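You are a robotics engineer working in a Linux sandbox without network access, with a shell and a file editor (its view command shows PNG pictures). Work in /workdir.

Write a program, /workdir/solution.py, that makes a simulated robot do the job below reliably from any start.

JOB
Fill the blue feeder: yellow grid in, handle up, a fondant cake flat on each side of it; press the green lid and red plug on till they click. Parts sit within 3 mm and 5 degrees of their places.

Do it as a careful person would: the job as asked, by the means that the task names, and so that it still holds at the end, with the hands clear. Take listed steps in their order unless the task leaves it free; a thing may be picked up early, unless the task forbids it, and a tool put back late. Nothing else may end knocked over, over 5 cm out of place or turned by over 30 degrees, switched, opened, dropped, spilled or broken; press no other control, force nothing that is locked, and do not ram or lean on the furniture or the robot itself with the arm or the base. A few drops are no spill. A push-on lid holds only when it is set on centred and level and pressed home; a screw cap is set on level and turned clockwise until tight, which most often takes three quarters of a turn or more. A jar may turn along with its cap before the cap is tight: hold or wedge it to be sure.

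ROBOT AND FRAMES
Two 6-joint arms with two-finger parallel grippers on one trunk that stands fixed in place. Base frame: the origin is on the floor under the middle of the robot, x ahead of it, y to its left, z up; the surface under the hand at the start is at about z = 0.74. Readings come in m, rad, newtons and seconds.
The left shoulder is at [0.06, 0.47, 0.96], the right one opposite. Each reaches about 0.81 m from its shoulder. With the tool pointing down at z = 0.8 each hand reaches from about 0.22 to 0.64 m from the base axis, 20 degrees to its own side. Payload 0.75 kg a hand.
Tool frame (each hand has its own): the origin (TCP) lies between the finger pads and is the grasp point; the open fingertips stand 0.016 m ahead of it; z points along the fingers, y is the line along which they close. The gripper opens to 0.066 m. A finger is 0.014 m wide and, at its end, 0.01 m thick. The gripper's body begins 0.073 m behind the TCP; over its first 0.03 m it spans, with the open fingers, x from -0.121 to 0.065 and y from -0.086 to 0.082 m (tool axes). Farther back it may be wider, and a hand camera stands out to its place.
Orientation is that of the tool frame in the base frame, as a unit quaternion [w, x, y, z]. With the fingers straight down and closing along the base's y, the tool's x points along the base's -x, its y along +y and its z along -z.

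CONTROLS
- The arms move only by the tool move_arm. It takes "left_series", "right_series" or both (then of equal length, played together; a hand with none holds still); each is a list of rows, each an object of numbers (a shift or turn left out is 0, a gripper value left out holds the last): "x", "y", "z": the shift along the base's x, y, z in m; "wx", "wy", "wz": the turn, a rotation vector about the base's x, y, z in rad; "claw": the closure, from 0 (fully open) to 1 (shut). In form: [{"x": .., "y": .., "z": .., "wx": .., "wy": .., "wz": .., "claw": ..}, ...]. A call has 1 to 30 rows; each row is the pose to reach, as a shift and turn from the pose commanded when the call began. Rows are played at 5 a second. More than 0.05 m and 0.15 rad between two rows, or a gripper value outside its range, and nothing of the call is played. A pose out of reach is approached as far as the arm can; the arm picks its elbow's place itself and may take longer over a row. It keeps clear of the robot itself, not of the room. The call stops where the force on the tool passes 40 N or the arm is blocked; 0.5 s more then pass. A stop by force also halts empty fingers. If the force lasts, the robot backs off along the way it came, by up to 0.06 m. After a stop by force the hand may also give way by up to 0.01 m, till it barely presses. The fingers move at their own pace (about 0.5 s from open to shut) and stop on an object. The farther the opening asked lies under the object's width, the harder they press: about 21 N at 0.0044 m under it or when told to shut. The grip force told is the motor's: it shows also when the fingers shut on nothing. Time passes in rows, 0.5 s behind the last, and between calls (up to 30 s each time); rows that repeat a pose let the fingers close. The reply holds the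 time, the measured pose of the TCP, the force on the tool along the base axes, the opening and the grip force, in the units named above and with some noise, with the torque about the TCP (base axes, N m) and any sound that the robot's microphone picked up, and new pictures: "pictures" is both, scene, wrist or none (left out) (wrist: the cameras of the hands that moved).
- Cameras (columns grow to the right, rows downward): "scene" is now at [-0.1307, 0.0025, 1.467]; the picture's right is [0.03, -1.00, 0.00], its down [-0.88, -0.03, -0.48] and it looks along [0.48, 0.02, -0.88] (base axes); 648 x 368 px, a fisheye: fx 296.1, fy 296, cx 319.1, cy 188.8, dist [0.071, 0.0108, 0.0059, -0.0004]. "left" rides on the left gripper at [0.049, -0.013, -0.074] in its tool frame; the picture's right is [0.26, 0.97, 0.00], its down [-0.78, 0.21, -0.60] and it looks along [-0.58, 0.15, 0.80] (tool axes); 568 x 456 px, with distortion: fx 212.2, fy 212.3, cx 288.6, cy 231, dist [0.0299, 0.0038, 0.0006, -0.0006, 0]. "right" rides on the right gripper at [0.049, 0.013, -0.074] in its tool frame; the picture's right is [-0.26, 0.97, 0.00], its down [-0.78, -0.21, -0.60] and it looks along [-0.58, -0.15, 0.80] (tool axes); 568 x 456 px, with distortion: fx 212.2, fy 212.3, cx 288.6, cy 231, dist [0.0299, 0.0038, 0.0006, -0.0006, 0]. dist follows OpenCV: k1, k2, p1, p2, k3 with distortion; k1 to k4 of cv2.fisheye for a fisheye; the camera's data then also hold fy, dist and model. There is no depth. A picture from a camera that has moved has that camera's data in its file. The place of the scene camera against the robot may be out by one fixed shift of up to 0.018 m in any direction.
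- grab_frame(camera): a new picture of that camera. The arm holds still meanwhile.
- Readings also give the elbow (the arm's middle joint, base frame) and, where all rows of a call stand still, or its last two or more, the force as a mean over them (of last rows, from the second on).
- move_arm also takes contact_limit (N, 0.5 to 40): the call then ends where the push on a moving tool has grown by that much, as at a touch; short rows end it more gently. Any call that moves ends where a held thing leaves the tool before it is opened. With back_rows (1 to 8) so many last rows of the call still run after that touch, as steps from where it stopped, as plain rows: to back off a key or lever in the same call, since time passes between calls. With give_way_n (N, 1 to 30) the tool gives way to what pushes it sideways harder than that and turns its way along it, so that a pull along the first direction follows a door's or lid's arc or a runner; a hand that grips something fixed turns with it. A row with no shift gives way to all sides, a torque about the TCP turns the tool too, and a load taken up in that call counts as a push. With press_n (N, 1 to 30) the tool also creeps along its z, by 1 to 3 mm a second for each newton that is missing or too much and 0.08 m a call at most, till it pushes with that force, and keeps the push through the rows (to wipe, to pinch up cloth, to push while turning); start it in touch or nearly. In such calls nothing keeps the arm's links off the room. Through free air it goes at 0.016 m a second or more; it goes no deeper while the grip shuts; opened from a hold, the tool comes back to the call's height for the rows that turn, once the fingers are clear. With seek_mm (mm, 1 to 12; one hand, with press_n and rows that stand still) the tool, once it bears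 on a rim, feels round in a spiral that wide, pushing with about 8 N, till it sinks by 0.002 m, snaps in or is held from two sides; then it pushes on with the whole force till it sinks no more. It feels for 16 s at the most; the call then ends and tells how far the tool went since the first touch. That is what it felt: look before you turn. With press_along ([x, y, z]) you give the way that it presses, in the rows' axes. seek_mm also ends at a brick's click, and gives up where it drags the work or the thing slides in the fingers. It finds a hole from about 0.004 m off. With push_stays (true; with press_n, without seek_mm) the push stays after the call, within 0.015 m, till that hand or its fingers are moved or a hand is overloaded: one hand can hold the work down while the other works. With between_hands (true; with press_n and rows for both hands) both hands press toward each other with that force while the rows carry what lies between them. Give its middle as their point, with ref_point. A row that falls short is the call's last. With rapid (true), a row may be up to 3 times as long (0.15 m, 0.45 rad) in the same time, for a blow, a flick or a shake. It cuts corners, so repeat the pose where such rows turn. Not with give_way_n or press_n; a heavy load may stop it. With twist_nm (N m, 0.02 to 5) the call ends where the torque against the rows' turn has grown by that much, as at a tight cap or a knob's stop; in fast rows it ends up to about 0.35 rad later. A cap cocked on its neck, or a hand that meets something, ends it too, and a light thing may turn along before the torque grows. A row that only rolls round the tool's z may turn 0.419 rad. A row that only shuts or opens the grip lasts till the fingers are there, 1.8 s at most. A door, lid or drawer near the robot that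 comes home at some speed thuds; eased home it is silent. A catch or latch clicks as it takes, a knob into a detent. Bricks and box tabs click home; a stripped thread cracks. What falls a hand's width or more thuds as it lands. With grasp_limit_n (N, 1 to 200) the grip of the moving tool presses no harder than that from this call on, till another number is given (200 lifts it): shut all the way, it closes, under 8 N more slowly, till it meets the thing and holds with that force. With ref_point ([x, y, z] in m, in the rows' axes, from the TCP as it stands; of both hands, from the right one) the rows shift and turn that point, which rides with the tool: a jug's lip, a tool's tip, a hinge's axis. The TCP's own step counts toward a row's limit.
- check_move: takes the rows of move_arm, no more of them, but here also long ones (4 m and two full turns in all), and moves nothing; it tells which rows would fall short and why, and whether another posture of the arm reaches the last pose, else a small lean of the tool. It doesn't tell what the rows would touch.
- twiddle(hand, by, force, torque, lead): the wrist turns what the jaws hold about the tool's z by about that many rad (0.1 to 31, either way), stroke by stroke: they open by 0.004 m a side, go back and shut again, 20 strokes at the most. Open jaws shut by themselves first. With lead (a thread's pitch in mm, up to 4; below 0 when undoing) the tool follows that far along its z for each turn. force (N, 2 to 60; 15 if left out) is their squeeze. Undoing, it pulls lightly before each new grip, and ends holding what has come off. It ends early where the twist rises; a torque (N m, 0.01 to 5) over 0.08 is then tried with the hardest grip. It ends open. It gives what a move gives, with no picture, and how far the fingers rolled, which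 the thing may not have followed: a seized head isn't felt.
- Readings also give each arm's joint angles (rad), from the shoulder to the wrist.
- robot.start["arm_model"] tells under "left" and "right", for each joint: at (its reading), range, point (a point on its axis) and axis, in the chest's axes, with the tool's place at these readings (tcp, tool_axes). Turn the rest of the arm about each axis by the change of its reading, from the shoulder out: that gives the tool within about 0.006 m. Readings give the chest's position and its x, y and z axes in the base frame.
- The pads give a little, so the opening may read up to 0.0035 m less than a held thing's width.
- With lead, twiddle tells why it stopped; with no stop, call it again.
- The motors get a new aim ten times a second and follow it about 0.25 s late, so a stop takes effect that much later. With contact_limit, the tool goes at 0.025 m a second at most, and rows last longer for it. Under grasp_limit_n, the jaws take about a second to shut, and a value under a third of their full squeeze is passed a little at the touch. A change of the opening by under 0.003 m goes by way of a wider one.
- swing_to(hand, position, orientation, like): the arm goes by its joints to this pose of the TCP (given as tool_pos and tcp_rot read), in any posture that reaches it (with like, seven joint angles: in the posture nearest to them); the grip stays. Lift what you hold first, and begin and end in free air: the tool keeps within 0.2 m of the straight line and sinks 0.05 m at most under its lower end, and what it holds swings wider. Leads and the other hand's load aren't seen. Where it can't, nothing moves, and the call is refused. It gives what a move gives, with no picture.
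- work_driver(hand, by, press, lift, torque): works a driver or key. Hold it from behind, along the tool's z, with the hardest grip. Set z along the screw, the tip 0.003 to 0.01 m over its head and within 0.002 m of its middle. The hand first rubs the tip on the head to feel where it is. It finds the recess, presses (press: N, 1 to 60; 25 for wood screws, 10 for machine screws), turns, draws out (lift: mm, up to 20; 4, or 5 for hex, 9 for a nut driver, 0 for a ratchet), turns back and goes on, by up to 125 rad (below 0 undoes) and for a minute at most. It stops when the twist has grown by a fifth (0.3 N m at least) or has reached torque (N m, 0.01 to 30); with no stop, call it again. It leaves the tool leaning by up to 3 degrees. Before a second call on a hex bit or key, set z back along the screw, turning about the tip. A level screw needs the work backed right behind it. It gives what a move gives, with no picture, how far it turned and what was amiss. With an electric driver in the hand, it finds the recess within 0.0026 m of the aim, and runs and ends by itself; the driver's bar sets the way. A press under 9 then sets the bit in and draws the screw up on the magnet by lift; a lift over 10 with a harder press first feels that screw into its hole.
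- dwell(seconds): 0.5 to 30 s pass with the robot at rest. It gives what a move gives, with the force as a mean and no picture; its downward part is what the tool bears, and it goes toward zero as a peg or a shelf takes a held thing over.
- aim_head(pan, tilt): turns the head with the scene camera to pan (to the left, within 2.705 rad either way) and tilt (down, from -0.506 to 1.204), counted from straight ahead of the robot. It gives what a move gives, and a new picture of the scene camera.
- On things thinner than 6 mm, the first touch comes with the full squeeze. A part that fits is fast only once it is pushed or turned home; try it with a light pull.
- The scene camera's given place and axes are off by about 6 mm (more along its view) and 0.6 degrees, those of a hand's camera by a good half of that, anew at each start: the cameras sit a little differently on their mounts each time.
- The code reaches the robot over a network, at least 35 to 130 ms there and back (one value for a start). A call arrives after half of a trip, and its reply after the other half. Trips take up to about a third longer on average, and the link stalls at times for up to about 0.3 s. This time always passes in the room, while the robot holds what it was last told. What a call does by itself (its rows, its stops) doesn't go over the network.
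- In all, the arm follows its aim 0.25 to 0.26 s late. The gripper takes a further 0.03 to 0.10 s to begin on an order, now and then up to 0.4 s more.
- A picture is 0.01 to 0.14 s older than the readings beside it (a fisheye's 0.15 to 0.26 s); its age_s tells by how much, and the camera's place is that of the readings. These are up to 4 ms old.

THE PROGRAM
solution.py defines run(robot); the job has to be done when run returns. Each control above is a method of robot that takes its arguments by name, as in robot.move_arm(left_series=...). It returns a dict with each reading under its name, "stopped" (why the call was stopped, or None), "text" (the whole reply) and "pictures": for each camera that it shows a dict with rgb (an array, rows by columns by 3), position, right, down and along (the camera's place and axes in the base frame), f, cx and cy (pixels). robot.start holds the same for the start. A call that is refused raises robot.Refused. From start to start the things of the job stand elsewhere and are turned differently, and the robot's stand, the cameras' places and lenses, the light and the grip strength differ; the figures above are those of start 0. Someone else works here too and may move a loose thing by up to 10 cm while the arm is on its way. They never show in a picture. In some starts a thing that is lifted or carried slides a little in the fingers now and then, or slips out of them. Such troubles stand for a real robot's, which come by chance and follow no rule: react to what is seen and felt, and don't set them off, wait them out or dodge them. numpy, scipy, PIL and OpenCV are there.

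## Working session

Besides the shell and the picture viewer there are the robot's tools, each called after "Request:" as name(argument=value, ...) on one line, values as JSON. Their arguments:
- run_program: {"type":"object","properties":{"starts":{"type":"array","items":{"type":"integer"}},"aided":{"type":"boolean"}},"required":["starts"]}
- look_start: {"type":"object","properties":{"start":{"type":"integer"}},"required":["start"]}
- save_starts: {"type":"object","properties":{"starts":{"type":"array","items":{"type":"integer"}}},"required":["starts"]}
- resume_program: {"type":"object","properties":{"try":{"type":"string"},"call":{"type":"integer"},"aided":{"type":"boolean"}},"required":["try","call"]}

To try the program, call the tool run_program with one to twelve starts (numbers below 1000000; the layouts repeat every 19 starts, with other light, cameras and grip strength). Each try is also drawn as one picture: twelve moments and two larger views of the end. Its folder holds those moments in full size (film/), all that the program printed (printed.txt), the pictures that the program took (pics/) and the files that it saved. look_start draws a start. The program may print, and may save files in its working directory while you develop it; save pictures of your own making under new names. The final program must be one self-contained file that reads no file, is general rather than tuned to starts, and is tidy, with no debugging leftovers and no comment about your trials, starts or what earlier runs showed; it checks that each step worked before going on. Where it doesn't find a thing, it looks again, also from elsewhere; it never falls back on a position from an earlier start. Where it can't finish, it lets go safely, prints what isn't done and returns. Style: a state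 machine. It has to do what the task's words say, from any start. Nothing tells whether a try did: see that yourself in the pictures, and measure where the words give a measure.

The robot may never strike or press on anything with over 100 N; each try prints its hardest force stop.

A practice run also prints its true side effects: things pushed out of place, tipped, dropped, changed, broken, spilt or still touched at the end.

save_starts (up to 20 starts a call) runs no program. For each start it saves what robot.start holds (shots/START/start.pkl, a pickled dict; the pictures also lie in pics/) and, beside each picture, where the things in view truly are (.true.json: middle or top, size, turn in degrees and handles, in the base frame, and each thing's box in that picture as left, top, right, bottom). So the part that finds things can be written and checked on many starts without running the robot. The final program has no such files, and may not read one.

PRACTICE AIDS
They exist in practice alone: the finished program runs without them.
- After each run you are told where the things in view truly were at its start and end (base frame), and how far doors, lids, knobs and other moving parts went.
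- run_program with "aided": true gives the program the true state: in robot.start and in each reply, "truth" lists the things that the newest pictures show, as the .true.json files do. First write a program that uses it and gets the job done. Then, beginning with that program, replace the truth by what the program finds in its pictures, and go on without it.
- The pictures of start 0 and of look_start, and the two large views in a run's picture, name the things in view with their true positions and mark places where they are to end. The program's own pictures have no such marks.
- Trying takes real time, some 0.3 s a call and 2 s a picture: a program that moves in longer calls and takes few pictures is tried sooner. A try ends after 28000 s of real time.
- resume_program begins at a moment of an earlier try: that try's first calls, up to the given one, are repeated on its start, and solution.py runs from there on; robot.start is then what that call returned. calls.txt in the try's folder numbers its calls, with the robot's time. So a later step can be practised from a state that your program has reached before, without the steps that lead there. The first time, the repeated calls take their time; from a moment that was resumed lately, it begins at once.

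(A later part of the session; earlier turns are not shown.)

```bash
cd /workdir; sed -n '/== approach first cake/,$p' runs/043_start219/trace.txt | cut -c1-230 | tail -60; echo ------; sed -n '/FINAL offset grid/,$p' runs/043_start221/trace.txt | grep -v "steer" | cut -c1-230 | head -120
```

```text
117    see l:firs 0.90/89/1
120    steer 0.5/7 0.2/4 0.4/1 [-0.5 0.2 0.6 -0.3 0.3 -0.0]
121    see l:firs 0.84/83/1
121    grip error [-0.4 0.0 1.0 -0.4 0.3 0.1]
121 == grasp first cake
122    width 0.0418
124    see l:firs 0.93/74/2
124    in hand [-0.6 0.1 1.8 0.3 -1.3 0.5]
124 == carry first cake
126    see r:feed 0.95/269/1  s:feed 0.89/133/2  l:feed 0.83/34/1
126    DROP first cake late 27 30
128 TROUBLE dropped for the test
128 == recover first cake
129 == locate first cake
131    see r:feed 0.98/279/3  s:feed 0.79/119/2  l:feed 0.83/245/2
132    see first cake[287.3 81.5 59.6 -4.6 -72.8 159.1]0.00  first cake[287.6 72.4 51.4 -3.7 -25.5 170.6]0.00  first cake[274.5 161.1 0.0 0.0 0.0 3.5]0.00  first cake[285.1 49.8 69.6 5.4 124.2 124.1]0.00  first cake[285.1 61.3 59.
132    searched ['left', 'right', 'scene'] missing ['first cake'] EST [311. 157. 827.] tilt 1 TRUE [(300, 174, 759, 0), (316, 65, 766, 0)]
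136    see first cake[300.4 158.8 26.3 -31.3 7.4 166.6]0.00  first cake[661.6 -406.5 24.2 25.1 -13.3 118.5]0.00  first cake[677.0 -408.2 14.8 -26.7 -46.3 113.7]0.00  first cake[667.2 -411.7 16.8 21.3 -10.5 119.2]0.00  first cake[6
136    searched ['scene'] missing ['first cake'] EST [311. 157. 827.] tilt 1 TRUE [(300, 174, 759, 0), (316, 65, 766, 0)]
137    see first cake[280.6 169.5 11.4 -4.1 11.6 0.8]0.00  first cake[659.0 -404.3 21.2 29.5 -15.1 118.2]0.00  first cake[291.1 191.7 25.2 88.4 -0.7 -4.2]0.45  first cake[290.9 154.2 25.0 -89.9 4.2 -0.2]0.43  first cake[288.2 175.
137    searched ['scene'] missing [] EST [290. 173. 766.] tilt 88 TRUE [(300, 174, 759, 0), (316, 65, 766, 0)]
137 == choose first cake
137 plan first cake left 41.6 tilt 0 skew -88 rolling 88
137 == approach first cake
140    see l:firs 0.71/67/7
140 == roll first cake
143    see l:firs 0.64/63/3
149    steer 0.6/24 0.7/21 0.5/17 0.7/13 0.6/9 0.7/5 0.2/1 [0.0 0.3 1.0 -1.6 0.4 0.3]
151 == locate first cake
152    see r:feed -  s:feed 0.78/116/10  l:feed 0.52/158/15
153    see first cake[309.7 197.7 21.9 91.1 -1.2 -5.8]0.84  first cake[302.6 159.0 25.7 -86.8 4.1 -4.1]0.87  first cake[311.1 198.1 20.0 -3.5 -124.9 122.9]0.84  first cake[310.1 177.7 0.0 -0.0 -0.0 -5.3]0.90  first cake[307.8 160.
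153    searched ['left', 'right', 'scene'] missing [] EST [310. 179. 759.] tilt 89 TRUE [(300, 174, 759, 0), (317, 61, 766, 0)]
153 == choose first cake
153 plan first cake left 79.8 tilt 0 skew 89 rolling 89
153 == approach first cake
156    see l:firs 0.61/61/2
156 == roll first cake
159    see l:firs 0.55/54/2
165    steer 1.2/21 0.4/16 0.1/13 0.6/10 0.3/6 0.3/2 0.1/-1 [-0.2 0.0 -0.6 0.3 -0.3 -0.1]
167 == locate first cake
168    see r:feed -  s:feed 0.82/150/2  l:feed 0.78/111/20
169    see first cake[302.9 164.0 26.6 5.6 -121.9 121.9]0.99  first cake[301.0 125.9 26.5 -11.6 -124.3 -124.7]0.97  first cake[308.2 145.5 -7.5 5.7 -3.5 177.0]0.80  first cake[306.1 132.1 3.4 -1.6 34.6 172.6]0.64  first cake[302.8
169    searched ['left', 'right', 'scene'] missing [] EST [302. 145. 767.] tilt 90 TRUE [(298, 138, 759, 0), (317, 57, 766, 0)]
169 == choose first cake
169 plan first cake left 0.0 tilt 0 skew -90 rolling 90
169 == approach first cake
172    see l:firs 0.76/56/12
172 == roll first cake
175    see l:firs 0.56/83/3
180    steer 1.2/14 0.7/10 0.2/6 1.1/2 0.4/1 [-0.5 -0.2 0.5 0.1 -0.1 0.3]
182 == locate first cake
183    see r:feed -  s:feed 0.82/115/385  l:feed 0.84/92/8
184    see first cake[306.6 179.6 24.5 -1.1 -124.5 119.4]0.91  first cake[300.8 141.2 24.9 8.6 124.0 125.4]0.96  first cake[307.7 158.9 0.1 0.0 -0.0 173.4]1.03  first cake[314.6 166.9 -7.1 -12.9 -15.9 173.1]0.74  first cake[303.0 
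184    searched ['left', 'right', 'scene'] missing [] EST [308. 159. 759.] tilt 0 TRUE [(300, 154, 759, 0), (315, 74, 766, 0)]
184 == choose first cake
184 == inspect first cake
187    see l:firs 0.91/139/2  s:firs 0.84/75/1
189    see l:feed 0.89/238/3  s:feed 0.86/136/1
189 == choose first cake
189 == give_up first cake
------
 35 FINAL offset grid [0.2 0.1 0.4 0.0 0.3 0.0] TRUE 1.0 -0.0 z767 yaw0 feeder [323, 57, 767]
 35 == choose grid
 35 plan first cake left 0.0 tilt 0 skew 0 seating 0
 35 == approach first cake
 39    see l:firs 0.91/62/5
 39 == reach first cake
 41    see l:firs 0.77/76/3
 46    see l:firs 0.89/88/4
 46    grip error [-1.0 -0.1 -1.7 -0.5 0.5 0.1]
 46 == grasp first cake
 47    width 0.0416
 49    see l:firs 0.81/71/1
 49    in hand [-0.3 0.1 -1.3 -0.0 -1.6 -0.2]
 49 == carry first cake
 51    see r:feed 0.97/269/3  s:feed 0.94/218/1  l:feed -
 54    see l:firs 0.89/74/2  r:firs 0.82/68/5  r:feed 0.94/265/1  s:firs 0.70/82/1  s:feed 0.94/164/0  l:feed 0.63/65/3
 54    offset [-6.7 -4.6 70.7 -2.9 3.6 -1.4] in hand [-0.4 0.0 -1.8 0.2 -1.3 0.3] TRUE -5.6 -3.4 z836 yaw-1 feeder [323, 57, 767]
 54 == align first cake
 54    DROP first cake over 1 4
 56 TROUBLE dropped for the test
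 56 == recover first cake
 57 == locate first cake
 59    see r:feed 0.98/278/1  s:feed 0.97/207/0  l:feed 0.60/158/1
 60    see first cake[292.7 59.6 7.1 0.1 0.0 89.3]0.83  first cake[315.1 56.9 26.7 -65.5 -64.8 76.9]0.48  first cake[273.1 58.9 28.8 77.5 75.8 64.0]1.06  first cake[293.3 58.9 7.1 0.1 0.0 89.3]0.87  first cake[293.7 59.7 7.2 0.1 0
 60    searched ['left', 'right', 'scene'] missing [] EST [292.  59. 765.] tilt 100 TRUE [(285, 54, 766, 0), (354, 397, 759, 0)]
 60 == choose first cake
 60 plan first cake left 13.0 tilt 0 skew -80 rolling 100
 60 == approach first cake
 64    see l:firs 0.42/38/-1  l!:firs 0.05/13/-1  l:firs 0.42/38/-1  l:firs 0.48/41/1
 64 == roll first cake
 67    see l:firs 0.43/40/-1  l!:firs 0.42/25/-1  l:firs 0.43/40/-1  l:firs 0.48/35/3
 74 == locate first cake
 75    see r:feed 0.98/291/717  s:feed 0.94/163/0  l:feed 0.86/168/5
 76    see first cake[303.8 54.4 29.3 66.0 75.0 66.2]0.58  first cake[324.3 55.9 7.3 0.1 -0.0 90.2]1.37  first cake[343.4 58.7 26.0 -69.1 -70.1 77.4]0.48  first cake[325.0 55.5 7.3 0.1 -0.0 90.0]1.40  first cake[269.0 58.5 57.9 -2
 76    searched ['left', 'right', 'scene'] missing [] EST [325.  56. 766.] tilt 0 TRUE [(317, 51, 766, 0), (354, 397, 759, 0)]
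 76 == choose first cake
 76 plan first cake left 0.5 tilt 0 skew 0 seating 0
 76 == approach first cake
 79    see l:firs 0.87/47/1
 79 == reach first cake
 81    see l:firs 0.87/52/1
 88    see l:firs 0.79/71/16
 88    grip error [2.3 3.5 -1.8 -0.5 -0.4 -0.6]
 91    see l:firs 0.84/45/2
 96    see l:firs 0.79/62/5
 96    grip error [2.0 -0.7 1.1 -0.2 0.0 -0.3]
 96 == grasp first cake
 97    width 0.0446
 99    see l:firs 0.80/55/6
 99    in hand [0.5 0.7 0.1 1.0 -0.5 -0.1]
 99 == carry first cake
102    see r:feed 0.97/230/7  s:feed 0.78/131/35  l:feed 0.93/147/6
106    see l:firs 0.84/57/1  r:firs 0.50/75/-1  r:feed 0.56/170/8  s:firs 0.36/49/-1  s:feed 0.19/35/-1  l:feed 0.10/28/-1
106    offset [-1.6 -0.3 75.8 -1.2 2.7 0.4] in hand [0.6 1.0 -0.1 0.9 -0.8 -0.1] TRUE -5.6 -1.4 z841 yaw1 feeder [336, 45, 767]
106 == align first cake
112    see l:firs 0.73/52/1  r:firs 0.52/75/3  r:feed 0.56/176/2  s:firs 0.34/48/-1  s:feed 0.15/34/-1  l:feed 0.41/34/-1
112    offset [-4.5 -0.8 55.1 0.4 0.4 0.2] in hand [0.6 1.1 -0.1 0.8 -0.9 -0.1] TRUE -4.6 -0.4 z819 yaw0 feeder [336, 45, 767]
118    see l:firs 0.75/51/0  r:firs 0.47/71/-1  r:feed 0.51/161/1  s:firs 0.23/38/-1  s:feed 0.14/32/-1  l:feed 0.56/86/4
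118    offset [-0.6 -0.5 52.3 -0.2 -0.5 -0.4] in hand [0.6 1.2 -0.1 0.7 -0.9 -0.1] TRUE -0.5 0.5 z818 yaw0 feeder [336, 45, 767]
118 == lower_cake first cake
127    see l:firs 0.85/60/8  r:firs 0.51/71/1  r:feed 0.55/171/4  s:firs 0.27/39/-1  s:feed 0.15/30/-1  l:feed 0.49/89/-1
127    offset [1.2 1.7 50.2 -0.3 -1.4 0.3] in hand [0.8 1.2 -0.2 0.9 -0.6 -0.1] TRUE 0.5 1.5 z816 yaw1 feeder [336, 45, 767]
127    tips 31.6 off 2.65
131 TROUBLE the left arm fell short
131 == recover first cake
132 == locate first cake
134    see r:feed 0.48/157/-1  s:feed 0.25/67/-1  l:feed 0.42/105/-1  r!:feed 0.48/157/-1  s!:feed 0.08/14/-1  l!:feed 0.42/105/-1  r:feed 0.48/157/-1  s:feed 0.25/67/-1  l:feed 0.43/107/-1  r:feed 0.49/155/20  s:feed 0.00/6/-1  l
135    see first cake[314.7 50.6 57.4 1.5 0.3 -89.6]0.57  first cake[315.0 48.4 55.1 -2.1 -1.0 -90.6]0.55  first cake[315.1 50.1 57.3 1.8 0.1 -89.6]0.63  first cake[306.9 50.7 40.9 -37.9 38.8 -83.4]0.16  first cake[335.0 50.9 34.4
135    searched ['left', 'right', 'scene'] missing [] EST [315.  50. 816.] tilt 2 TRUE [(303, 40, 816, 0), (354, 397, 759, 0)]
135 == choose first cake
135 plan first cake left 0.0 tilt 1 skew 0 seating 0
135 == approach first cake
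139    see l:firs 0.80/79/2
139 == reach first cake
141    see l:firs 0.74/74/5
143    see l:firs 0.63/62/1
151    see l:firs 0.83/82/1
151    grip error [0.2 0.2 0.9 0.2 -0.4 0.1]
151 == grasp first cake
152    width 0.0449
154    see l:firs 0.75/55/3
154    in hand [0.8 -0.5 0.8 -1.0 -0.0 -0.2]
154 == carry first cake
157    see r:feed 0.88/231/22  s:feed 0.15/23/-1  l:feed 0.79/90/1
159    see l:firs 0.84/59/1  r:firs 0.85/90/1  r:feed 0.79/222/7  s:firs 0.38/45/-1  s:feed 0.62/133/-1  l:feed 0.43/95/-1
159    offset [-3.9 -0.3 72.8 -0.6 0.2 0.4] in hand [0.8 -0.7 0.7 -1.1 -0.1 -0.2] TRUE -4.5 -0.4 z837 yaw0 feeder [334, 45, 767]
159 == align first cake
163    see l:firs 0.78/57/0  r:firs 0.86/97/1  r:feed 0.73/194/7  s:firs 0.29/33/-1  s:feed 0.58/132/28  l:feed 0.72/82/-1
163    offset [0.0 0.1 53.7 0.5 0.2 -0.2] in hand [0.8 -0.7 0.7 -1.2 -0.1 -0.2] TRUE -0.5 -0.5 z818 yaw0 feeder [334, 45, 767]
163 == lower_cake first cake
170 TROUBLE the first cake has left the fingers
170 == recover first cake
171 == locate first cake
173    see r:feed 0.58/184/16  s:feed 0.67/134/5  l:feed 0.13/32/-1
174    see first cake[378.5 50.1 58.9 -1.7 1.0 -91.1]0.75  first cake[322.9 207.5 7.1 15.4 25.1 109.0]0.33  first cake[370.6 50.6 7.0 -0.0 -0.0 -91.4]0.00  first cake[367.7 51.1 49.6 -26.6 25.7 -88.7]0.28  first cake[387.8 51.5 49
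174    searched ['left', 'right', 'scene'] missing [] EST [379.  50. 818.] tilt 2 TRUE [(354, 397, 759, 0), (368, 43, 816, 0)]
174 == choose first cake
174 plan first cake left 0.0 tilt 0 skew 0 seating 0
174 == approach first cake
177    see l:firs 0.81/73/8
177 == reach first cake
179    see l:firs 0.89/79/0
185    see l:firs 0.84/84/3
185    grip error [0.1 -0.7 -0.6 -0.8 0.5 0.1]
185 == grasp first cake
186    width 0.0449
188    see l:firs 0.63/55/6
188    in hand [-1.6 -0.8 -0.8 -0.8 -2.1 -0.0]
188 == carry first cake
192    see r:feed 0.75/267/11  s:feed 0.69/126/4  l:feed 0.15/6/-1
196    see l:firs 0.67/63/5  r:firs 0.84/130/1  r:feed 0.87/286/1  s:firs 0.47/87/-1  s:feed 0.80/145/5  l:feed 0.82/75/3
196    offset [-1.2 1.8 87.7 -0.7 2.0 0.1] in hand [-1.3 -1.3 -1.7 -0.7 -1.4 -0.2] TRUE -1.4 1.5 z852 yaw0 feeder [334, 45, 767]
196 == align first cake
203    see l:firs 0.70/65/1  r:firs 0.81/106/1  r:feed 0.93/230/1  s:firs 0.68/83/2  s:feed 0.68/124/1  l:feed 0.88/100/3
203    offset [0.5 -0.4 54.9 -0.2 -0.4 0.1] in hand [-1.2 -1.5 -1.9 -0.5 -1.4 -0.3] TRUE -0.5 -0.5 z820 yaw0 feeder [334, 45, 767]
203 == lower_cake first cake
211    see l:firs 0.83/71/0  r:firs 0.75/98/1  r:feed 0.92/258/353  s:firs 0.66/69/4  s:feed 0.83/136/11  l:feed 0.89/108/24
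211    offset [1.5 2.8 50.8 1.3 -1.2 -0.1] in hand [-1.0 -1.6 -1.9 -0.4 -1.3 -0.3] TRUE 0.6 0.5 z816 yaw0 feeder [336, 45, 770]
211    tips 30.6 off 4.31
222 TROUBLE the first cake has left the fingers
```

View /workdir/runs/043_start219/film.png

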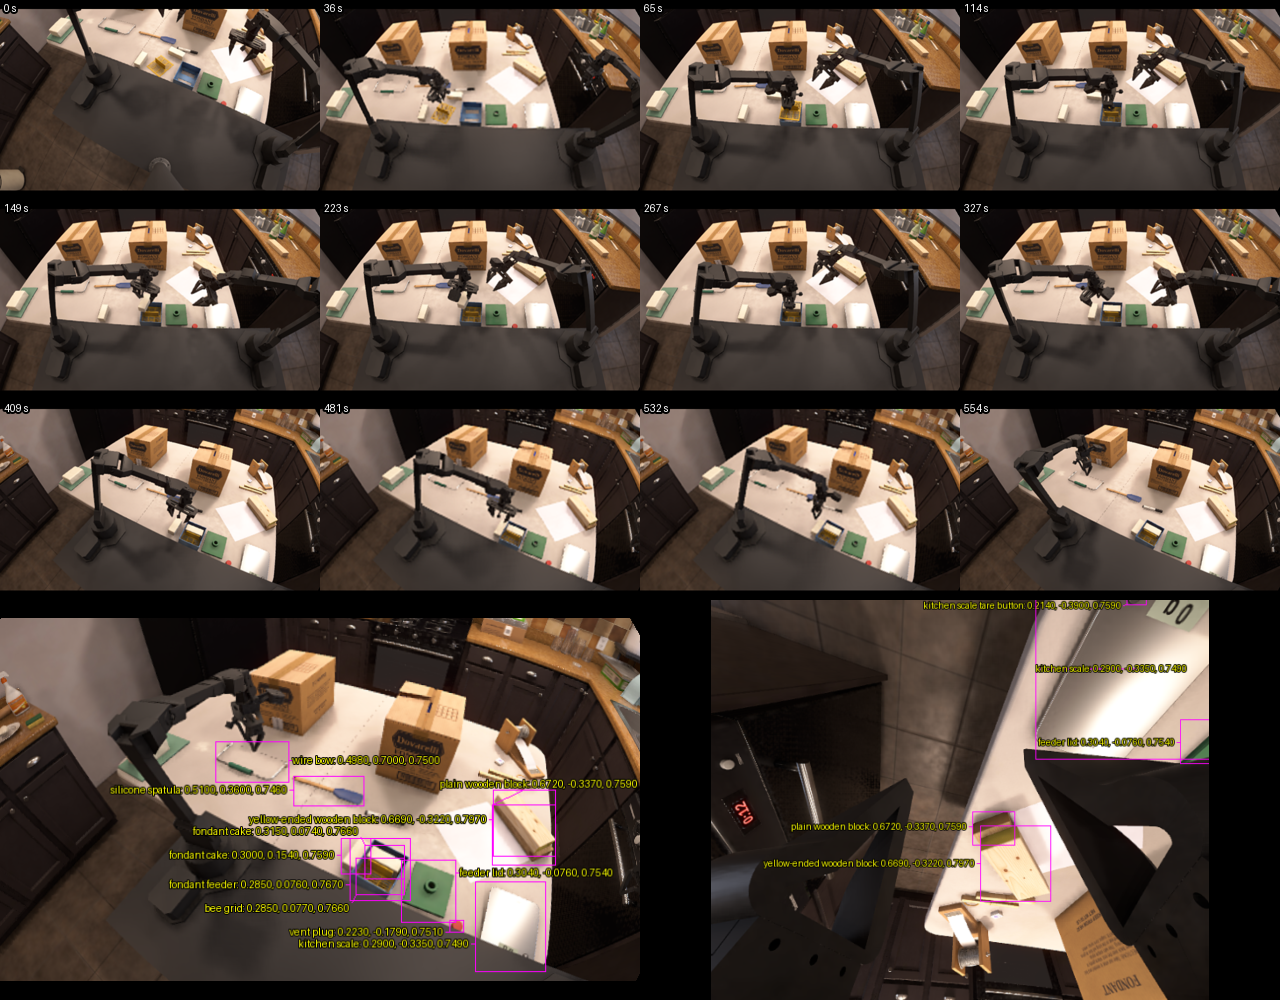

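```bash
cd /workdir; cat dev/p6_belief.py
```

```text
# ------------------------------------------------------------------ belief

def leans(angles, directions):
    return [angle * DEG * turn(UP * way * DEG)[0] for angle in angles for way in range(0, 360, 360 // directions)]


FAINT, FAIR, CLEAR = 0.35, 0.5, 0.72  # how much of a part's outline a picture bears out
SURPRISING = 30  # the squared distance of a sighting from what is believed, in spreads
LARGE_PARTS = (FEEDER, GRID, LID)
LEANS = {
    'yellow': [np.zeros(3), *leans((13, 27), 4)],
    'green': [np.zeros(3), *leans((13, 27), 4)],
    'cream': [np.zeros(3), *leans((14, 28), 4), *leans((45, 90), 2)],
    'red': [np.zeros(3), *leans((30,), 4), *leans((53, 90), 12), *leans((180,), 1)],
}


class Belief:
    """A Kalman estimate of the arms' reading errors, the scene camera's pose and the parts' poses.

    A part's pose is kept relative to its parent: the table (None), a hand or another part.
    """

    def __init__(self, arms):
        self.arms = arms
        self.mounts = {side: nominal_mount(side) for side in SIDES}
        self.parents, self.lost, self.ruled_out = {}, set(), []
        self.values, self.blocks = {}, {}
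        names = [side + kind for side in SIDES for kind in (' joints', ' pad')] + ['scene', *SHAPES]
        for index, name in enumerate(names):
            self.blocks[name] = slice(6 * index, 6 * index + 6)
        self.cov = np.zeros((6 * len(names), 6 * len(names)))
        for side in SIDES:
            self._reset(side + ' joints', np.zeros(6), np.diag((np.array([1, 1.2, 1.2, 3, 2, 2.5]) * DEG) ** 2))
            self._reset(side + ' pad', PAD, variances(3.5, 0.5))

    def _reset(self, name, value, spread):
        block = self.blocks[name]
        self.cov[block, :] = self.cov[:, block] = 0
        self.cov[block, block], self.values[name] = spread, value

    def loosen(self, name, spread):
        self.cov[self.blocks[name], self.blocks[name]] += spread

    def set_scene_camera(self, read_pose):
        self._reset('scene', read_pose, variances(10, 0.7))

    def set_mount(self, side, mount):
        self.mounts[side] = mount
        self._reset(side + ' pad', PAD, variances(1.2, 0.5))

    def doubt_arm(self, side, spreads):
        self.loosen(side + ' joints', np.diag(spreads ** 2))

    def put(self, name, place, parent, spread):
        """Starts a part afresh at that pose in the base frame."""
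        self.parents[name] = parent
        self.lost.discard(name)
        self._reset(name, inverse(self.place(parent)) @ place, spread)

    def root(self, name):
        """The part that this one sits in or on, in the end; itself if it is loose."""
        return self.root(self.parents[name]) if self.parents.get(name) in SHAPES else name

    def lose(self, name):
        self.lost.add(self.root(name))

    def rule_out(self, name):
        """Notes that a part isn't where it was believed to be."""
        self.ruled_out.append((SHAPES[name].colour, self.place(name)[:3, 3]))
        self.lose(name)

    def known(self):
        return [name for name in self.parents if self.root(name) not in self.lost]

    def held_by(self, side):
        return [name for name in self.known() if self.parents[name] == side]

    def place(self, name, values=None):
        """The pose of a part or a hand in the base frame."""
        values = values or self.values
        if name is None:
            return np.eye(4)
        if name in SIDES:
            return self.arms[name].forward(self.arms[name].joints + values[name + ' joints']) @ values[name + ' pad']
        return self.place(self.parents[name], values) @ values[name]

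    def camera(self, name, values=None):
        return (values or self.values)['scene'] if name == 'scene' else self.place(name, values) @ self.mounts[name]

    def joints_for(self, side, hand):
        """The readings at which the hand truly has that pose, or None."""
        joints = self.arms[side].solve(hand @ inverse(self.values[side + ' pad']))
        return None if joints is None else joints - self.values[side + ' joints']

    def hand_at(self, side, joints):
        return self.arms[side].forward(joints + self.values[side + ' joints']) @ self.values[side + ' pad']

    def _chain(self, name):
        if name is None or name == 'scene':
            return [name] if name else []
        return [name + ' joints', name + ' pad'] if name in SIDES else [name] + self._chain(self.parents[name])

    @staticmethod
    def _stepped(value, step):
        return value + step if value.ndim == 1 else nudged(value, step)

    def relative(self, camera, name):
        """A part's pose in a camera's frame, and how it changes with the whole estimate."""
        def seen(values):
            return inverse(self.camera(camera, values)) @ self.place(name, values)

        here, slopes = seen(self.values), np.zeros((6, len(self.cov)))
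        for key in set(self._chain(camera)) ^ set(self._chain(name)):
            for index, step in enumerate(np.eye(6) * 1e-5):
                moved = seen({**self.values, key: self._stepped(self.values[key], step)})
                slopes[:, self.blocks[key].start + index] = difference(moved, here) / 1e-5
        return here, slopes

    def leeway(self, name):
        """How far a part, and what it sits on, may have been moved or have slid unnoticed, as a covariance."""
        spread = np.zeros_like(self.cov)
        for key in set(self._chain(name)) & set(SHAPES):
            parent, block = self.parents[key], self.blocks[key]
            spread[block, block] = (variances((7, 7, 0), (0, 0, 5)) if parent is None else
                                    variances((3, 0.3, 3), (1, 5, 2)) if parent in SIDES else variances(1, 1))
        return spread

    @staticmethod
    def _as_measurement(name, sighting):
        """Rows that turn a pose's error into independent measures, the sighting's error in them, and their noise."""
        scale = np.r_[np.ones(3), np.full(3, 20.0)]
        strengths, directions = np.linalg.eigh(sighting.information * np.outer(scale, scale))
        roots, directions = np.sqrt(strengths[strengths > 1e3]), directions[:, strengths > 1e3]
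        rows, roughness = (directions * roots).T / scale, 0.4 if name in CAKES else 0.08
        noise = np.eye(len(roots)) + rows @ variances(roughness, roughness) @ rows.T
        return rows, directions.T @ (sighting.pull * scale) / roots, noise

    def surprise(self, camera, name, sighting):
        rows, offset, noise = self._as_measurement(name, sighting)
        here, slopes = self.relative(camera, name)
        miss, slopes = rows @ difference(here, sighting.place) + offset, rows @ slopes
        return miss @ np.linalg.solve(slopes @ self.cov @ slopes.T + noise, miss)

    def fuse(self, camera, name, sighting, first=True):
        """Takes a sighting in. A surprise is put down to the part having moved, unless it has just been seen."""
        self.surprised = self.surprise(camera, name, sighting)  #dev
        if self.surprise(camera, name, sighting) > SURPRISING:
            leeway = self.leeway(name) * first
            self.cov += leeway
            self.cov += leeway * np.clip(self.surprise(camera, name, sighting) / 2 - 3, 0, 30)
            for side in set(SIDES) & {camera, self.parents[name]}:
                self.doubt_arm(side, DRIFT * (0.5 if first else 1.5))
        rows, offset, noise = self._as_measurement(name, sighting)
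        start, step = dict(self.values), np.zeros(len(self.cov))
        for _ in range(3):
            here, slopes = self.relative(camera, name)
            slopes = rows @ slopes
            gain = self.cov @ slopes.T @ np.linalg.inv(slopes @ self.cov @ slopes.T + noise)
            step = gain @ (slopes @ step - rows @ difference(here, sighting.place) - offset)
            self.values = {key: self._stepped(value, step[self.blocks[key]]) for key, value in start.items()}
        self.cov -= gain @ slopes @ self.cov
        self.cov = (self.cov + self.cov.T) / 2

    def bodies(self, camera):
        """The names of the known parts; and their shapes and poses, then the platform's, in a camera's frame."""
        to_camera, names = inverse(self.camera(camera)), self.known()
        shapes = [CAKE_IN_SHADE if name in CAKES and self.parents[name] == FEEDER else SHAPES[name] for name in names]
        places = [to_camera @ self.place(name) for name in names]
        return names, [*zip(shapes, places), (PLATFORM, to_camera)]

    def sight(self, camera, view, name, thorough=False, least=FAIR):
        """Looks for a part where it is believed to be, then ever farther round there. Returns a sighting or None."""
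        names, bodies = self.bodies(camera)
        index, slopes = names.index(name), self.relative(camera, name)[1]
        narrow = slopes @ self.cov @ slopes.T + variances(0.7, 0.4)
        wide = narrow + slopes @ self.leeway(name) @ slopes.T
        shape, expected = bodies[index]
        searches = [(expected, narrow), (expected, wide)][:1 if least < FAIR else 2]
        if thorough:
            wide = wide + variances(4, 1) * (camera in SIDES and camera != self.parents[name])
            scale = np.r_[np.ones(3), np.full(3, 0.05)]
            sizes, directions = np.linalg.eigh(wide * np.outer(scale, scale))
            searches += [(nudged(expected, directions[:, k] / scale * np.sqrt(sizes[k]) * far), wide)
                         for far in (2, -2, 4, -4) for k in (5, 4, 3)]
        best, to_beat = None, least
        for count, (start, spread) in enumerate(searches):
            bodies[index] = shape, start
            sighting, handicap = track(view, bodies, index, spread), (0, 0.04, 0.12)[min(count, 2)]
            if sighting and sighting.edges > 25 and sighting.support - handicap > to_beat:
                best, to_beat = sighting, sighting.support - handicap
            self.last = sighting  #dev
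            if best and best.support > (0.75 if count else 0.9):
                break
        return best

    def sure_sight(self, camera, view, name, thorough, first):
        """Like sight, but passes over a poor match that is also a surprise, and a mere glimpse of a large part."""
        def clear(found):
            return found is not None and found.support > CLEAR

        def glimpse(found):
            return name in LARGE_PARTS and found.edges < 60

        sighting, onlooker = self.sight(camera, view, name, thorough), camera in SIDES and not self.held_by(camera)
        if onlooker and name in LARGE_PARTS and not thorough and not clear(sighting):
            second = self.sight(camera, view, name, True)
            sighting = second if clear(second) and not glimpse(second) else sighting
        if sighting is None or (first and glimpse(sighting)):
            return None
        return sighting if clear(sighting) or self.surprise(camera, name, sighting) < SURPRISING else None

    def observe(self, views, names):
        """Brings the parts up to date from the cameras' views, in their order. Returns those that no camera saw.

        Doubtful sightings count only where there are no better ones to be had.
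        """
        unseen = list(names)
        for round_ in range(4):
            pairs = sorted(itertools.product(views, unseen), key=lambda pair: self.parents[pair[1]] != pair[0])
            for camera, name in pairs:
                if round_ < 2:
                    sighting = self.sure_sight(camera, views[camera], name, round_ == 1, name in unseen)
                else:
                    sighting = self.sight(camera, views[camera], name, least=FAIR if round_ == 2 else FAINT)
                if sighting:
                    self.fuse(camera, name, sighting, name in unseen)
                    unseen = [rest for rest in unseen if rest != name]
                note(camera + '!' * (round_ == 1), name, sighting or self.last, self.surprised if sighting else -1)  #dev
        return unseen

    def _saved(self):
        return dict(self.values), dict(self.parents), set(self.lost), self.cov.copy()

    def _restore(self, saved):
        self.values, self.parents, self.lost, self.cov = (item.copy() for item in saved)

    def _is_twin(self, camera, name, place):
        """Whether that camera sees another part of the same shape, which is known, just there."""
        eye, middle = self.camera(camera)[:3, 3], UP * SHAPES[name].height / 2
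        line = unit(apply(place, middle) - eye)
        return any(np.linalg.norm(np.cross(line, apply(self.place(twin), middle) - eye)) < 0.025
                   for twin in self.known() if twin != name and SHAPES[twin] is SHAPES[name])

    def _is_mirage(self, camera, name, sighting):
        """Whether a sighting is a poor one, at a place that has been ruled out."""
        position = (self.camera(camera) @ sighting.place)[:3, 3]
        spots = [spot for colour, spot in self.ruled_out if colour == SHAPES[name].colour]
        return sighting.support < CLEAR and any(np.linalg.norm(position - spot) < 0.03 for spot in spots)

    def heights(self, points, without):
        """The height of what lies under each of the points: the table, or a part other than that one."""
        eye = np.r_[points[:, :2].mean(0), 100.0]
        bodies = [(SHAPES[name], pose(-eye) @ self.place(name))
                  for name in self.known() if name != without and self.parents[name] not in SIDES]
        return np.maximum(eye[2] - first_hits(bodies, unit(points - eye))[0], TABLE)

    def search(self, camera, view, name):
        """Searches the whole table for an upright part, along with what it sits on. Returns whether it was found."""
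        shape, root, found, before = SHAPES[name], self.root(name), [], self._saved()
        old_yaw = yaw_of(self.place(root)) if root in self.parents else 0
        seat = np.eye(4) if root == name else inverse(self.place(root)) @ self.place(name)
        yaws = {'blue': range(0, 180, 30), 'cream': (0,), 'red': (0,)}.get(shape.colour, (0, 90))
        spread = variances((8, 8, 0.1), (0.1, 0.1, 0.1 if name == PLUG else 12))

        def stand(place):
            base = place @ inverse(seat)
            yaw = old_yaw + wrapped(yaw_of(base) - old_yaw, np.pi)
            self.put(root, flat_pose(*base[:2, 3], TABLE, yaw), None, spread)

        for place in likely_places(view, self.camera(camera), shape, TABLE + seat[2, 3], 4 if name in CAKES else 2):
            if not self._is_twin(camera, name, place):
                for yaw in yaws:
                    stand(place @ flat_pose(0, 0, 0, yaw * DEG))
                    sighting = self.sight(camera, view, name)
                    if sighting and not self._is_mirage(camera, name, sighting):
                        found.append(sighting)
            if found and name not in CAKES:
                break
        if not found:
            self._restore(before)
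            return False
        stand(self.camera(camera) @ max(found, key=lambda sighting: sighting.support).place)
        sighting = self.sight(camera, view, name)
        if sighting:
            self.fuse(camera, name, sighting)
        return True

    def top(self, name):
        return apply(self.place(name), SHAPES[name].edges(np.zeros(3))[:, :3])[:, 2].max()

    def let_down(self, name, place):
        """The pose, shifted up or down till the part just touches whatever is under it."""
        points = apply(place, SHAPES[name].edges(np.zeros(3))[:, :3])
        return raised(place, (self.heights(points, name) - points[:, 2]).max())

    def resting(self, name, spot, lean):
        """How a part would lie at that spot, turned about its middle by lean."""
        middle = pose(UP * SHAPES[name].height / 2)
        place = flat_pose(*spot[:3, 3], yaw_of(spot)) @ middle @ pose(rotation=turn(lean)) @ inverse(middle)
        return self.let_down(name, place)

    def search_fallen(self, views, name, spots):
        """Searches for a part that may lean, or lie on others, at these spots and wherever its colour shows."""
        shape, before, spots, guesses = SHAPES[name], self._saved(), list(spots), []
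        for camera, floor in itertools.product(views, (TABLE, TABLE + SHAPES[FEEDER].height)):
            places = likely_places(views[camera], self.camera(camera), shape, floor, 3)
            for place in [place for place in places if not self._is_twin(camera, name, place)][:1 + (name in CAKES)]:
                if all(np.linalg.norm((place - spot)[:2, 3]) > 0.02 for spot in spots):
                    spots += [place, place @ flat_pose(0, 0, 0, 90 * DEG)] if name in (GRID, LID) else [place]
        places = [self.resting(name, spot, lean) for spot in spots for lean in LEANS[shape.colour]]
        for camera in [camera for camera in views if camera in SIDES] or views:
            eye, others = self.camera(camera), self.bodies(camera)[1]
            for place in places:
                sighting = track(views[camera], [(shape, inverse(eye) @ place), *others], 0, variances(6, 8))
                if sighting and sighting.edges > 20 and not self._is_twin(camera, name, eye @ sighting.place):
                    guesses.append((sighting.support, eye @ sighting.place))
        guesses.sort(key=lambda guess: -guess[0])
        best, to_beat, tried = before, 0.3, []
        for _, place in guesses:
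            if len(tried) < 8 and all(np.linalg.norm(apply(place - old, np.eye(3) * 0.03)) > 0.01 for old in tried):
                tried.append(place)
                self._restore(before)
                merit = self._try_out(views, name, place)
                note('?', name + show(difference(self.place(name), pose(UP * TABLE))) + '%.2f' % merit, None, 0)  #dev
                if merit > to_beat:
                    best, to_beat = self._saved(), merit
        self._restore(best)
        return best is not before

    def _try_out(self, views, name, place):
        """Takes a part to lie about there, flat if it is nearly so. Returns how well the views bear that out."""
        floor = self.heights(place[None, :3, 3], name)[0]
        flat = place[2, 2] > np.cos(9 * DEG) and -4 * MM < place[2, 3] - floor < 10 * MM
        if flat:
            self.put(name, flat_pose(*place[:2, 3], floor, yaw_of(place)), None, variances((4, 4, 0.5), (0.3, 0.3, 4)))
        else:
            self.put(name, place, None, variances(4, 4))
        merit = 0.0
        for camera, view in views.items():
            sighting = self.sight(camera, view, name)
            if sighting:
                self.fuse(camera, name, sighting, False)
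                merit += sighting.support - 0.4 + 0.05 * flat
        return merit
```

```bash
cd /workdir; cat dev/p3_view.py dev/p4_search.py dev/p2b_parts.py
```

```text
# ------------------------------------------------------------------ pictures

def ramp(value, low, high):
    return np.clip((value - low) / (high - low), 0, 1)


class View:
    """One picture with its lens, its place as read, and maps of the parts' colours."""

    def __init__(self, picture, white=None):
        self.rgb = picture['rgb'].astype(np.float32)
        self.size = np.array(self.rgb.shape[1::-1])
        self.focal = np.array([picture['f'], picture['fy']])
        self.centre = np.array([picture['cx'], picture['cy']])
        self.dist = np.asarray(picture['dist'], float)
        self.fisheye = picture['model'] == 'fisheye'
        axes = np.c_[picture['right'], picture['down'], picture['along']]
        self.read_pose = pose(picture['position'], orthonormal(axes))
        self.smooth = cv2.GaussianBlur(self.rgb, (0, 0), 0.7)
        self.white = self._table_tint() if white is None else white
        red, green, blue = np.moveaxis(np.log(self.smooth / self.white + 10), 2, 0)
        self.light = green
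        self.cream = 2 * green - red - blue
        yellowness, not_green = green - blue - 2 * np.maximum(red - green - 0.2, 0), ramp(red - green, -0.15, 0)
        maps = {
            'blue': ramp(np.minimum(blue - red, 2 * (blue - green)), 0.12, 0.26),
            'green': ramp(np.minimum(green - red, green - blue), 0.08, 0.22),
            'yellow': ramp(yellowness, 0.3, 0.6) * not_green,
            'red': ramp(red - green - np.maximum(green - blue, 0), 0.25, 0.5),
        }
        overexposed = ramp(self.smooth.min(2), 185, 210)
        self.maps = {colour: values * (1 - overexposed) for colour, values in maps.items()}
        grey = 1 - np.max(list(self.maps.values()), axis=0)
        self.dark = grey * ramp(-green, -np.log(72), -np.log(55))
        self.maps['cream'] = self.maps['pale'] = grey * (1 - self.dark)
        self.maps['black'] = grey * ramp(-green, -np.log(110), -np.log(80))
        if self.fisheye:  # from afar, the grid's bars blend with the table between them
            self.maps['yellow'] = ramp(yellowness, 0.2, 0.45) * not_green

    def _table_tint(self):
        pixels = self.smooth[::3, ::3].reshape(-1, 3)
        pale = pixels[(pixels.min(1) > 80) & (pixels.max(1) < 245) & (pixels.min(1) > 0.66 * pixels.max(1))]
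        return np.median(pale / pale[:, 1:2], axis=0).astype(np.float32) if len(pale) > 50 else np.ones(3, np.float32)

    def _distort(self, xy):
        square = (xy ** 2).sum(-1, keepdims=True)
        if self.fisheye:
            radius = np.sqrt(square) + 1e-12
            angle = np.arctan(radius)
            return xy / radius * angle * (1 + sum(k * angle ** (2 * i + 2) for i, k in enumerate(self.dist)))
        k1, k2, p1, p2, k3 = self.dist
        square = np.minimum(square, 5.0)
        x, y = xy[..., :1], xy[..., 1:]
        skew = np.concatenate([2 * p1 * x * y + p2 * (square + 2 * x * x),
                               p1 * (square + 2 * y * y) + 2 * p2 * x * y], -1)
        return xy * (1 + square * (k1 + square * (k2 + square * k3))) + skew

    def project(self, points):
        """Pixels of points given in the camera's frame; far outside for what lies behind it."""
        depth = points[..., 2:]
        pixels = self._distort(points[..., :2] / np.maximum(depth, 1e-3)) * self.focal + self.centre
        return np.where(depth > 5 * MM, pixels, -1e3)

    def rays(self, pixels):
        goal = (np.asarray(pixels, float) - self.centre) / self.focal
        xy = goal.copy()
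        for _ in range(25 if self.fisheye else 8):
            xy = xy * (np.linalg.norm(goal, axis=-1, keepdims=True) + 1e-9) / (
                np.linalg.norm(self._distort(xy), axis=-1, keepdims=True) + 1e-9)
        xy = xy + (not self.fisheye) * (goal - self._distort(xy))
        return unit(np.concatenate([xy, np.ones_like(xy[..., :1])], -1))

    def inside(self, pixels, margin=0):
        return ((pixels >= margin) & (pixels <= self.size - 1 - margin)).all(-1)

    @staticmethod
    def sample(image, pixels):
        """The image's values at a two-dimensional array of pixels."""
        return cv2.remap(image, pixels.astype(np.float32), None, cv2.INTER_LINEAR, borderMode=cv2.BORDER_REPLICATE)


OUTLINE, LIP, CREASE, MARK = range(4)
Sighting = collections.namedtuple('Sighting', 'place information pull edges support')


def first_hits(bodies, rays):
    """For rays from the camera: depth, index of the body met (-1 for none) and its face."""
    depth, body, face = np.full(len(rays), np.inf), np.full(len(rays), -1), np.zeros(len(rays), int)
    for index, (shape, place) in enumerate(bodies):
        d, f = shape.hit(inverse(place)[:3, 3], rays @ place[:3, :3])
        nearer = d < depth
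        depth[nearer], body[nearer], face[nearer] = d[nearer], index, f[nearer]
    return depth, body, face


def expected_edges(view, bodies, index):
    """Where the edges of one of the bodies (shape, pose in the camera's frame) should show.

    Returns points in the body's frame, their pixels, outward normals in the picture and kinds.
    """
    shape, place = bodies[index]
    eye = inverse(place)[:3, 3]
    rows = shape.edges(eye)
    rows = rows[view.inside(view.project(apply(place, rows[:, :3])), 5)]
    points, tangent, a, b = (rows[:, i:i + 3] for i in (0, 3, 6, 9))
    rounding, gap, mark = rows[:, 12:13], rows[:, 13], rows[:, 13] > 0
    sight = unit(points - eye)
    depth = np.linalg.norm(points - eye, axis=1)
    across = unit(np.cross(tangent, sight))
    across *= np.where((across * np.where(mark[:, None], a, a + b)).sum(1) < 0, -1, 1)[:, None]
    probes = np.vstack([unit(sight + across * offset / view.focal[0]) for offset in (-2.5, -0.1, 0.1, 2.5)])
    depths, met, faces = (found.reshape(4, -1) for found in first_hits(bodies, probes @ place[:3, :3].T))
    body_in, body_0, body_1, body_out = met
    face_in, face_0, face_1, face_out = faces
    nearest = depths[1:3].min(0)
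    shows = (nearest > depth - 1.5 * MM) & (body_0 == index) & (body_in == index)
    shows &= np.abs((sight * tangent).sum(1)) < 0.97
    outline = ~mark & (body_1 != index) & (body_out != index)
    within = (body_1 == index) & (body_out == index) & (face_in == face_0) & (face_out == face_1)
    crease = ~mark & within & (face_0 != face_1) & (nearest < depth + 3 * MM)
    resolved = gap * (across * a).sum(1) * view.focal[0] / depth > 3.5
    facing = ((sight * a).sum(1) < 0) & ((sight * b).sum(1) < 0)
    lip = ~mark & ~facing & (gap * sight[:, 2] * view.focal[0] / depth > 1)
    keep = shows & (outline | lip | crease | (resolved & within & ((sight * b).sum(1) < -0.35)))
    points = points + rounding * (np.where(facing[:, None], unit(a + b), across) - a - b)
    points, tangent, across = points[keep], tangent[keep], across[keep]
    pixels = view.project(apply(place, points))
    along = unit(view.project(apply(place, points + tangent * 1e-4)) - pixels)
    normals = along[:, ::-1] * [1, -1]
    normals *= np.sign((normals * (view.project(apply(place, points + across * 1e-4)) - pixels)).sum(1))[:, None]
    return points, pixels, normals, np.select([lip, outline, mark], [LIP, OUTLINE, MARK], CREASE)[keep]


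def find_edges(view, colour, pixels, normals, kinds, reach):
    """Searches along each normal for the edge. Returns its offset in pixels, a weight and whether a hand is beyond."""
    pad = 5
    offsets = np.arange(-2 * reach - pad, 2 * reach + pad + 1) / 2
    line = pixels[:, None] + normals[:, None] * offsets[:, None]
    aside = normals[:, None, ::-1] * [1, -1]
    profile = sum(view.sample(view.smooth, line + aside * shift) for shift in (-1, 0, 1)) / 3
    own, dark = view.sample(view.maps[colour], line), view.sample(view.dark, line)
    count = len(offsets) - 2 * pad

    def at(values, shift):
        return values[:, pad + shift:pad + shift + count]

    slope = np.gradient(profile, axis=1) * 2
    strength = np.linalg.norm(slope, axis=2)
    peak = (at(strength, 0) >= at(strength, -1)) & (at(strength, 0) > at(strength, 1))
    inner, outer = at(own, -4), at(own, 4)
    if colour == 'cream':
        tint = view.sample(view.cream, line)
        fits = inner * np.maximum(1 - outer, ramp(at(tint, -5) - at(tint, 5), 0.0, 0.04))
    elif colour == 'pale':
        dark = 0 * dark
        fits = inner * ramp(at(profile[..., 2], -5) / (at(profile[..., 2], 5) + 1), 1.15, 1.5)
    else:
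        beyond = [view.sample(view.maps[colour], at(line, 0) + normals[:, None] * reach * part)
                  for part in ((0.2, 0.35, 0.5) if reach > 6 else ())]
        fits = inner * (1 - np.max([outer, *beyond], axis=0))
    falling = inner * np.maximum(at(slope[..., 0] + slope[..., 1], 0) < 0, 1 - outer)
    brightness = own * profile[..., 2] + 1
    lit = ramp(at(brightness, -3) / brightness.max(1, keepdims=True), 0.45, 0.7)
    fits = np.choose(kinds[:, None], [fits, falling * lit, inner * outer, falling])
    fits = fits * view.inside(at(line, 0), 3) * ramp(at(strength, 0), 1.5, 5.0)
    score = peak * fits * np.minimum(at(strength, 0), 25) ** 0.5 * np.exp(-0.7 * (offsets[pad:-pad] / reach) ** 2)
    best, rows = score.argmax(1), np.arange(len(pixels))
    before, middle, after = (at(strength, shift)[rows, best] for shift in (-1, 0, 1))
    fine = np.clip(0.5 * (after - before) / np.maximum(2 * middle - before - after, 1e-6), -0.5, 0.5)
    weight = (score[rows, best] > 0) * ramp(fits[rows, best], 0.3, 0.7)
    return offsets[pad:-pad][best] + fine / 2, weight, at(dark, 5)[rows, best]


def edge_slopes(view, place, points, normals):
    """Pixels of a body's points, and how they move along the normals as its pose is nudged."""
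    seen = apply(place, points)
    pixels = view.project(seen)
    by_shift = np.stack([((view.project(seen + axis * 1e-5) - pixels) * normals).sum(1) / 1e-5
                         for axis in np.eye(3)], 1)
    return pixels, np.c_[by_shift, np.cross(seen - place[:3, 3], by_shift)]


def fit_pose(view, place, prior, spread, points, targets, normals, weights, reach):
    """Robustly moves a pose so that its points fall on the edges found. Also returns the information."""
    stiffness = np.linalg.inv(spread)
    for _ in range(4):
        pixels, slopes = edge_slopes(view, place, points, normals)
        misses = ((pixels - targets) * normals).sum(1)
        weighted = slopes.T * weights / (1 + (misses / (reach / 4)) ** 2) * min(1, 3 / reach) ** 2
        information, pull = weighted @ slopes, weighted @ misses
        step = -np.linalg.solve(information + stiffness, pull + stiffness @ difference(place, prior))
        place = nudged(place, step)
    return place, information, pull + information @ step, misses


def spill(view, shape, place):
    """How much of a part's colour shows close round its outline, against how much shows within it."""
    rows, columns = np.nonzero(view.maps[shape.colour][::2, ::2] > 0.95)
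    eye, rays = inverse(place)[:3, 3], view.rays(np.c_[columns, rows][::1 + len(rows) // 3000] * 2) @ place[:3, :3]
    half = np.array([shape.half_length, shape.half_width, shape.height / 2])

    def meets(margin):
        ends = [(UP * half + sign * (half + margin) - eye) / (rays + 1e-12) for sign in (-1, 1)]
        return np.maximum(*ends).min(1) > np.minimum(*ends).max(1).clip(0)

    within = meets(4 * MM + 2 * np.linalg.norm(eye) / view.focal[0])
    return (meets(np.array([45, 45, 0]) * MM) & ~within).sum() / (within.sum() + 10)


def track(view, bodies, index, spread):
    """Fits one of the bodies to the picture, starting from its pose, which has the covariance spread."""
    bodies = list(bodies)
    shape, prior = bodies[index]
    place, reach, last_rounds, coloured = prior, None, 2, shape.colour not in ('cream', 'pale')
    while last_rounds:
        bodies[index] = shape, place
        points, pixels, normals, kinds = expected_edges(view, bodies, index)
        if len(points) < 12:
            return None
        if reach is None:
            slopes = edge_slopes(view, place, points, normals)[1]
            reach = int(np.clip(2 * np.percentile(np.sqrt(((slopes @ spread) * slopes).sum(1)), 75), 4, 36))
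        offsets, weights, hidden = find_edges(view, shape.colour, pixels, normals, kinds, reach)
        bold = kinds <= LIP
        if reach > 4 and coloured and (weights[bold] > 0.5).sum() > 25:
            weights = weights * bold
        weights = weights * (1 - hidden * bold)
        scale = MM * view.focal[0] / np.linalg.norm(apply(place, points), axis=1)
        trust = weights * np.minimum(Shape.SPACING * scale / 4, 1) * np.where(bold, 1.0, 0.4)
        place, information, pull, misses = fit_pose(
            view, place, prior, spread, points, pixels + normals * offsets[:, None], normals, trust, reach)
        last_rounds -= reach == 2
        reach = max(2, int(reach * 0.7))
    covered = view.sample(view.dark, pixels[:, None] + normals[:, None] * [[-2.5], [2.5]]).max(1) > 0.5
    covered |= view.sample(view.maps['black'], (pixels - 2.5 * normals)[:, None])[:, 0] > 0.5
    counted = ~covered & (kinds != CREASE)
    matched = (weights > 0.3) & (np.abs(misses) < np.clip(0.8 * scale, 1, 2))
    support = (matched & counted).sum() / (counted.sum() + 5)
    facing = unit(edge_slopes(view, place, points, normals)[1][:, :3] @ place[:3, :2]) ** 2 * (bold & ~covered)[:, None]
    lengthwise, crosswise = (matched @ facing + 3 * support) / (facing.sum(0) + 3)
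    support = min(support, 2 * lengthwise, 2 * crosswise)
    if coloured and support > 0.3:
        support -= min(spill(view, shape, place), 0.3)
    return Sighting(place, information, pull, int(matched.sum()), support)


# ------------------------------------------------------------------ searching the table

CELL = 2.5 * MM
SEARCH_CENTRE, SEARCH_RADIUS = np.array([0.46, 0.05]), 0.62
SEARCH_XS, SEARCH_YS = (0.15, 0.78), (-0.52, 0.62)


def rectangle_scores(evidence, length, width, weakest_side):
    """For each cell, how much a rectangle of that many cells stands out from its four sides."""
    band = 4
    inside = cv2.blur(evidence, (length - 2, width - 2))
    flank, end = cv2.blur(evidence, (length - 2, band - 1)), cv2.blur(evidence, (band - 1, width - 2))
    sides = [np.roll(strip, sign * (size + band) // 2, axis)
             for strip, size, axis in ((flank, width, 0), (end, length, 1)) for sign in (-1, 1)]
    mean = inside - sum(sides) / 4
    return 0.7 * (inside - np.max(sides, axis=0)) + 0.3 * np.minimum(mean, 0.3) if weakest_side else mean


def likely_places(view, camera, shape, floor, count):
    """Upright poses at the height floor at which the picture looks most like that shape, best first."""
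    cream = shape.colour == 'cream'
    height = {'cream': shape.height, 'red': 0.018, 'blue': 0.027}.get(shape.colour, 0.006)
    half = int(SEARCH_RADIUS / CELL)
    x, y = np.meshgrid(*(centre + np.arange(-half, half + 1) * CELL for centre in SEARCH_CENTRE))
    pixels = view.project(apply(inverse(camera), np.stack([x, y, np.full_like(x, floor + height)], -1)))
    own = view.sample(view.maps[shape.colour], pixels) * view.inside(pixels)
    if cream:
        tone = view.sample(view.light + 1.5 * view.cream, pixels)
        level = np.median(tone[own > 0.9]) if (own > 0.9).any() else 0
        coarse = np.clip((np.where(own > 0.9, tone, level) - level) * 200 + 128, 0, 255).astype(np.uint8)
        relief = tone - level - (cv2.medianBlur(coarse, 61).astype(np.float32) - 128) / 200
        evidence = np.where(own > 0.9, np.clip(relief, -0.05, 0.3), -0.05).astype(np.float32)
    else:
        evidence = own.astype(np.float32)
    length, width = (2 * int(size / CELL) + 1 for size in (shape.half_length, shape.half_width))
    best, best_yaw = np.zeros_like(evidence), np.zeros_like(evidence)
    for degrees in range(0, 180, 180 if shape.colour == 'red' else 6):
        rotation = cv2.getRotationMatrix2D((half, half), degrees, 1)
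        scores = rectangle_scores(cv2.warpAffine(evidence, rotation, x.shape), length, width, cream)
        scores = cv2.warpAffine(scores, rotation, x.shape, flags=cv2.INTER_LINEAR | cv2.WARP_INVERSE_MAP)
        best_yaw[scores > best] = degrees * DEG
        best = np.maximum(best, scores)
    best *= (x > SEARCH_XS[0]) & (x < SEARCH_XS[1]) & (y > SEARCH_YS[0]) & (y < SEARCH_YS[1])
    places = []
    while len(places) < count and best.max() > (0.04 if cream else 0.25):
        at = np.unravel_index(best.argmax(), best.shape)
        places.append(flat_pose(x[at], y[at], floor, best_yaw[at]))
        best[np.hypot(x - x[at], y - y[at]) < 2 * shape.half_width] = 0
    return places


def feeder_shape():
    shape = Shape('blue', (58, 66, 54)).box(span(55.5), span(63.5), (0, 4))
    for side in (-1, 1):
        shape.box(sorted((side * 55.5, side * 58)), span(66), (0, 54))
        shape.box(span(58), sorted((side * 63.5, side * 66)), (0, 54))
        shape.slot(span(40), sorted((side * 17.5, side * 43.5)), 4)
    return shape.open_topped(2.5)


def grid_shape():
    shape = Shape('yellow', (54, 62, 45)).box(span(54), span(62), (0, 2.7)).box(span(40), span(2), (1, 45), 1.5)
    for side, row, column in itertools.product((-1, 1), range(6), (-34, 0, 34)):
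        y = side * (10.3 + 8 * row)
        shape.slot((column - 14.5, column + 14.5), (y - 2.2, y + 2.2), 2.7)
    return shape


PLATFORM_EDGE, PLATFORM_TOP = 0.185, 0.835  # the robot's own platform, in front of which the table begins
PLATFORM = Shape('black').box((-300, PLATFORM_EDGE / MM), span(600), (700, PLATFORM_TOP / MM))
FEEDER, GRID, LID, PLUG = 'feeder', 'grid', 'lid', 'plug'
CAKES = ('first cake', 'second cake')
CAKE_SHAPE = Shape('cream', (50, 21, 38)).box(span(50), span(21), (0.5, 37.7), 2.5)
CAKE_IN_SHADE = Shape('pale', (50, 21, 38)).box(span(49.4), span(20.35), (0, 38.5))  # as it shows inside the feeder
SHAPES = {
    FEEDER: feeder_shape(),
    LID: Shape('green', (61.5, 69.5, 28)).box(span(61.5), span(69.5), (0, 10.5)).drum(18.5, (10.5, 28), (0, 1.5))
    .bore(10.3, 28),
    GRID: grid_shape(),
    CAKES[0]: CAKE_SHAPE,
    CAKES[1]: CAKE_SHAPE,
    PLUG: Shape('red', (15, 15, 23)).drum(15, (8, 23), (1, 2)).drum(9, (0, 8)),
}
```

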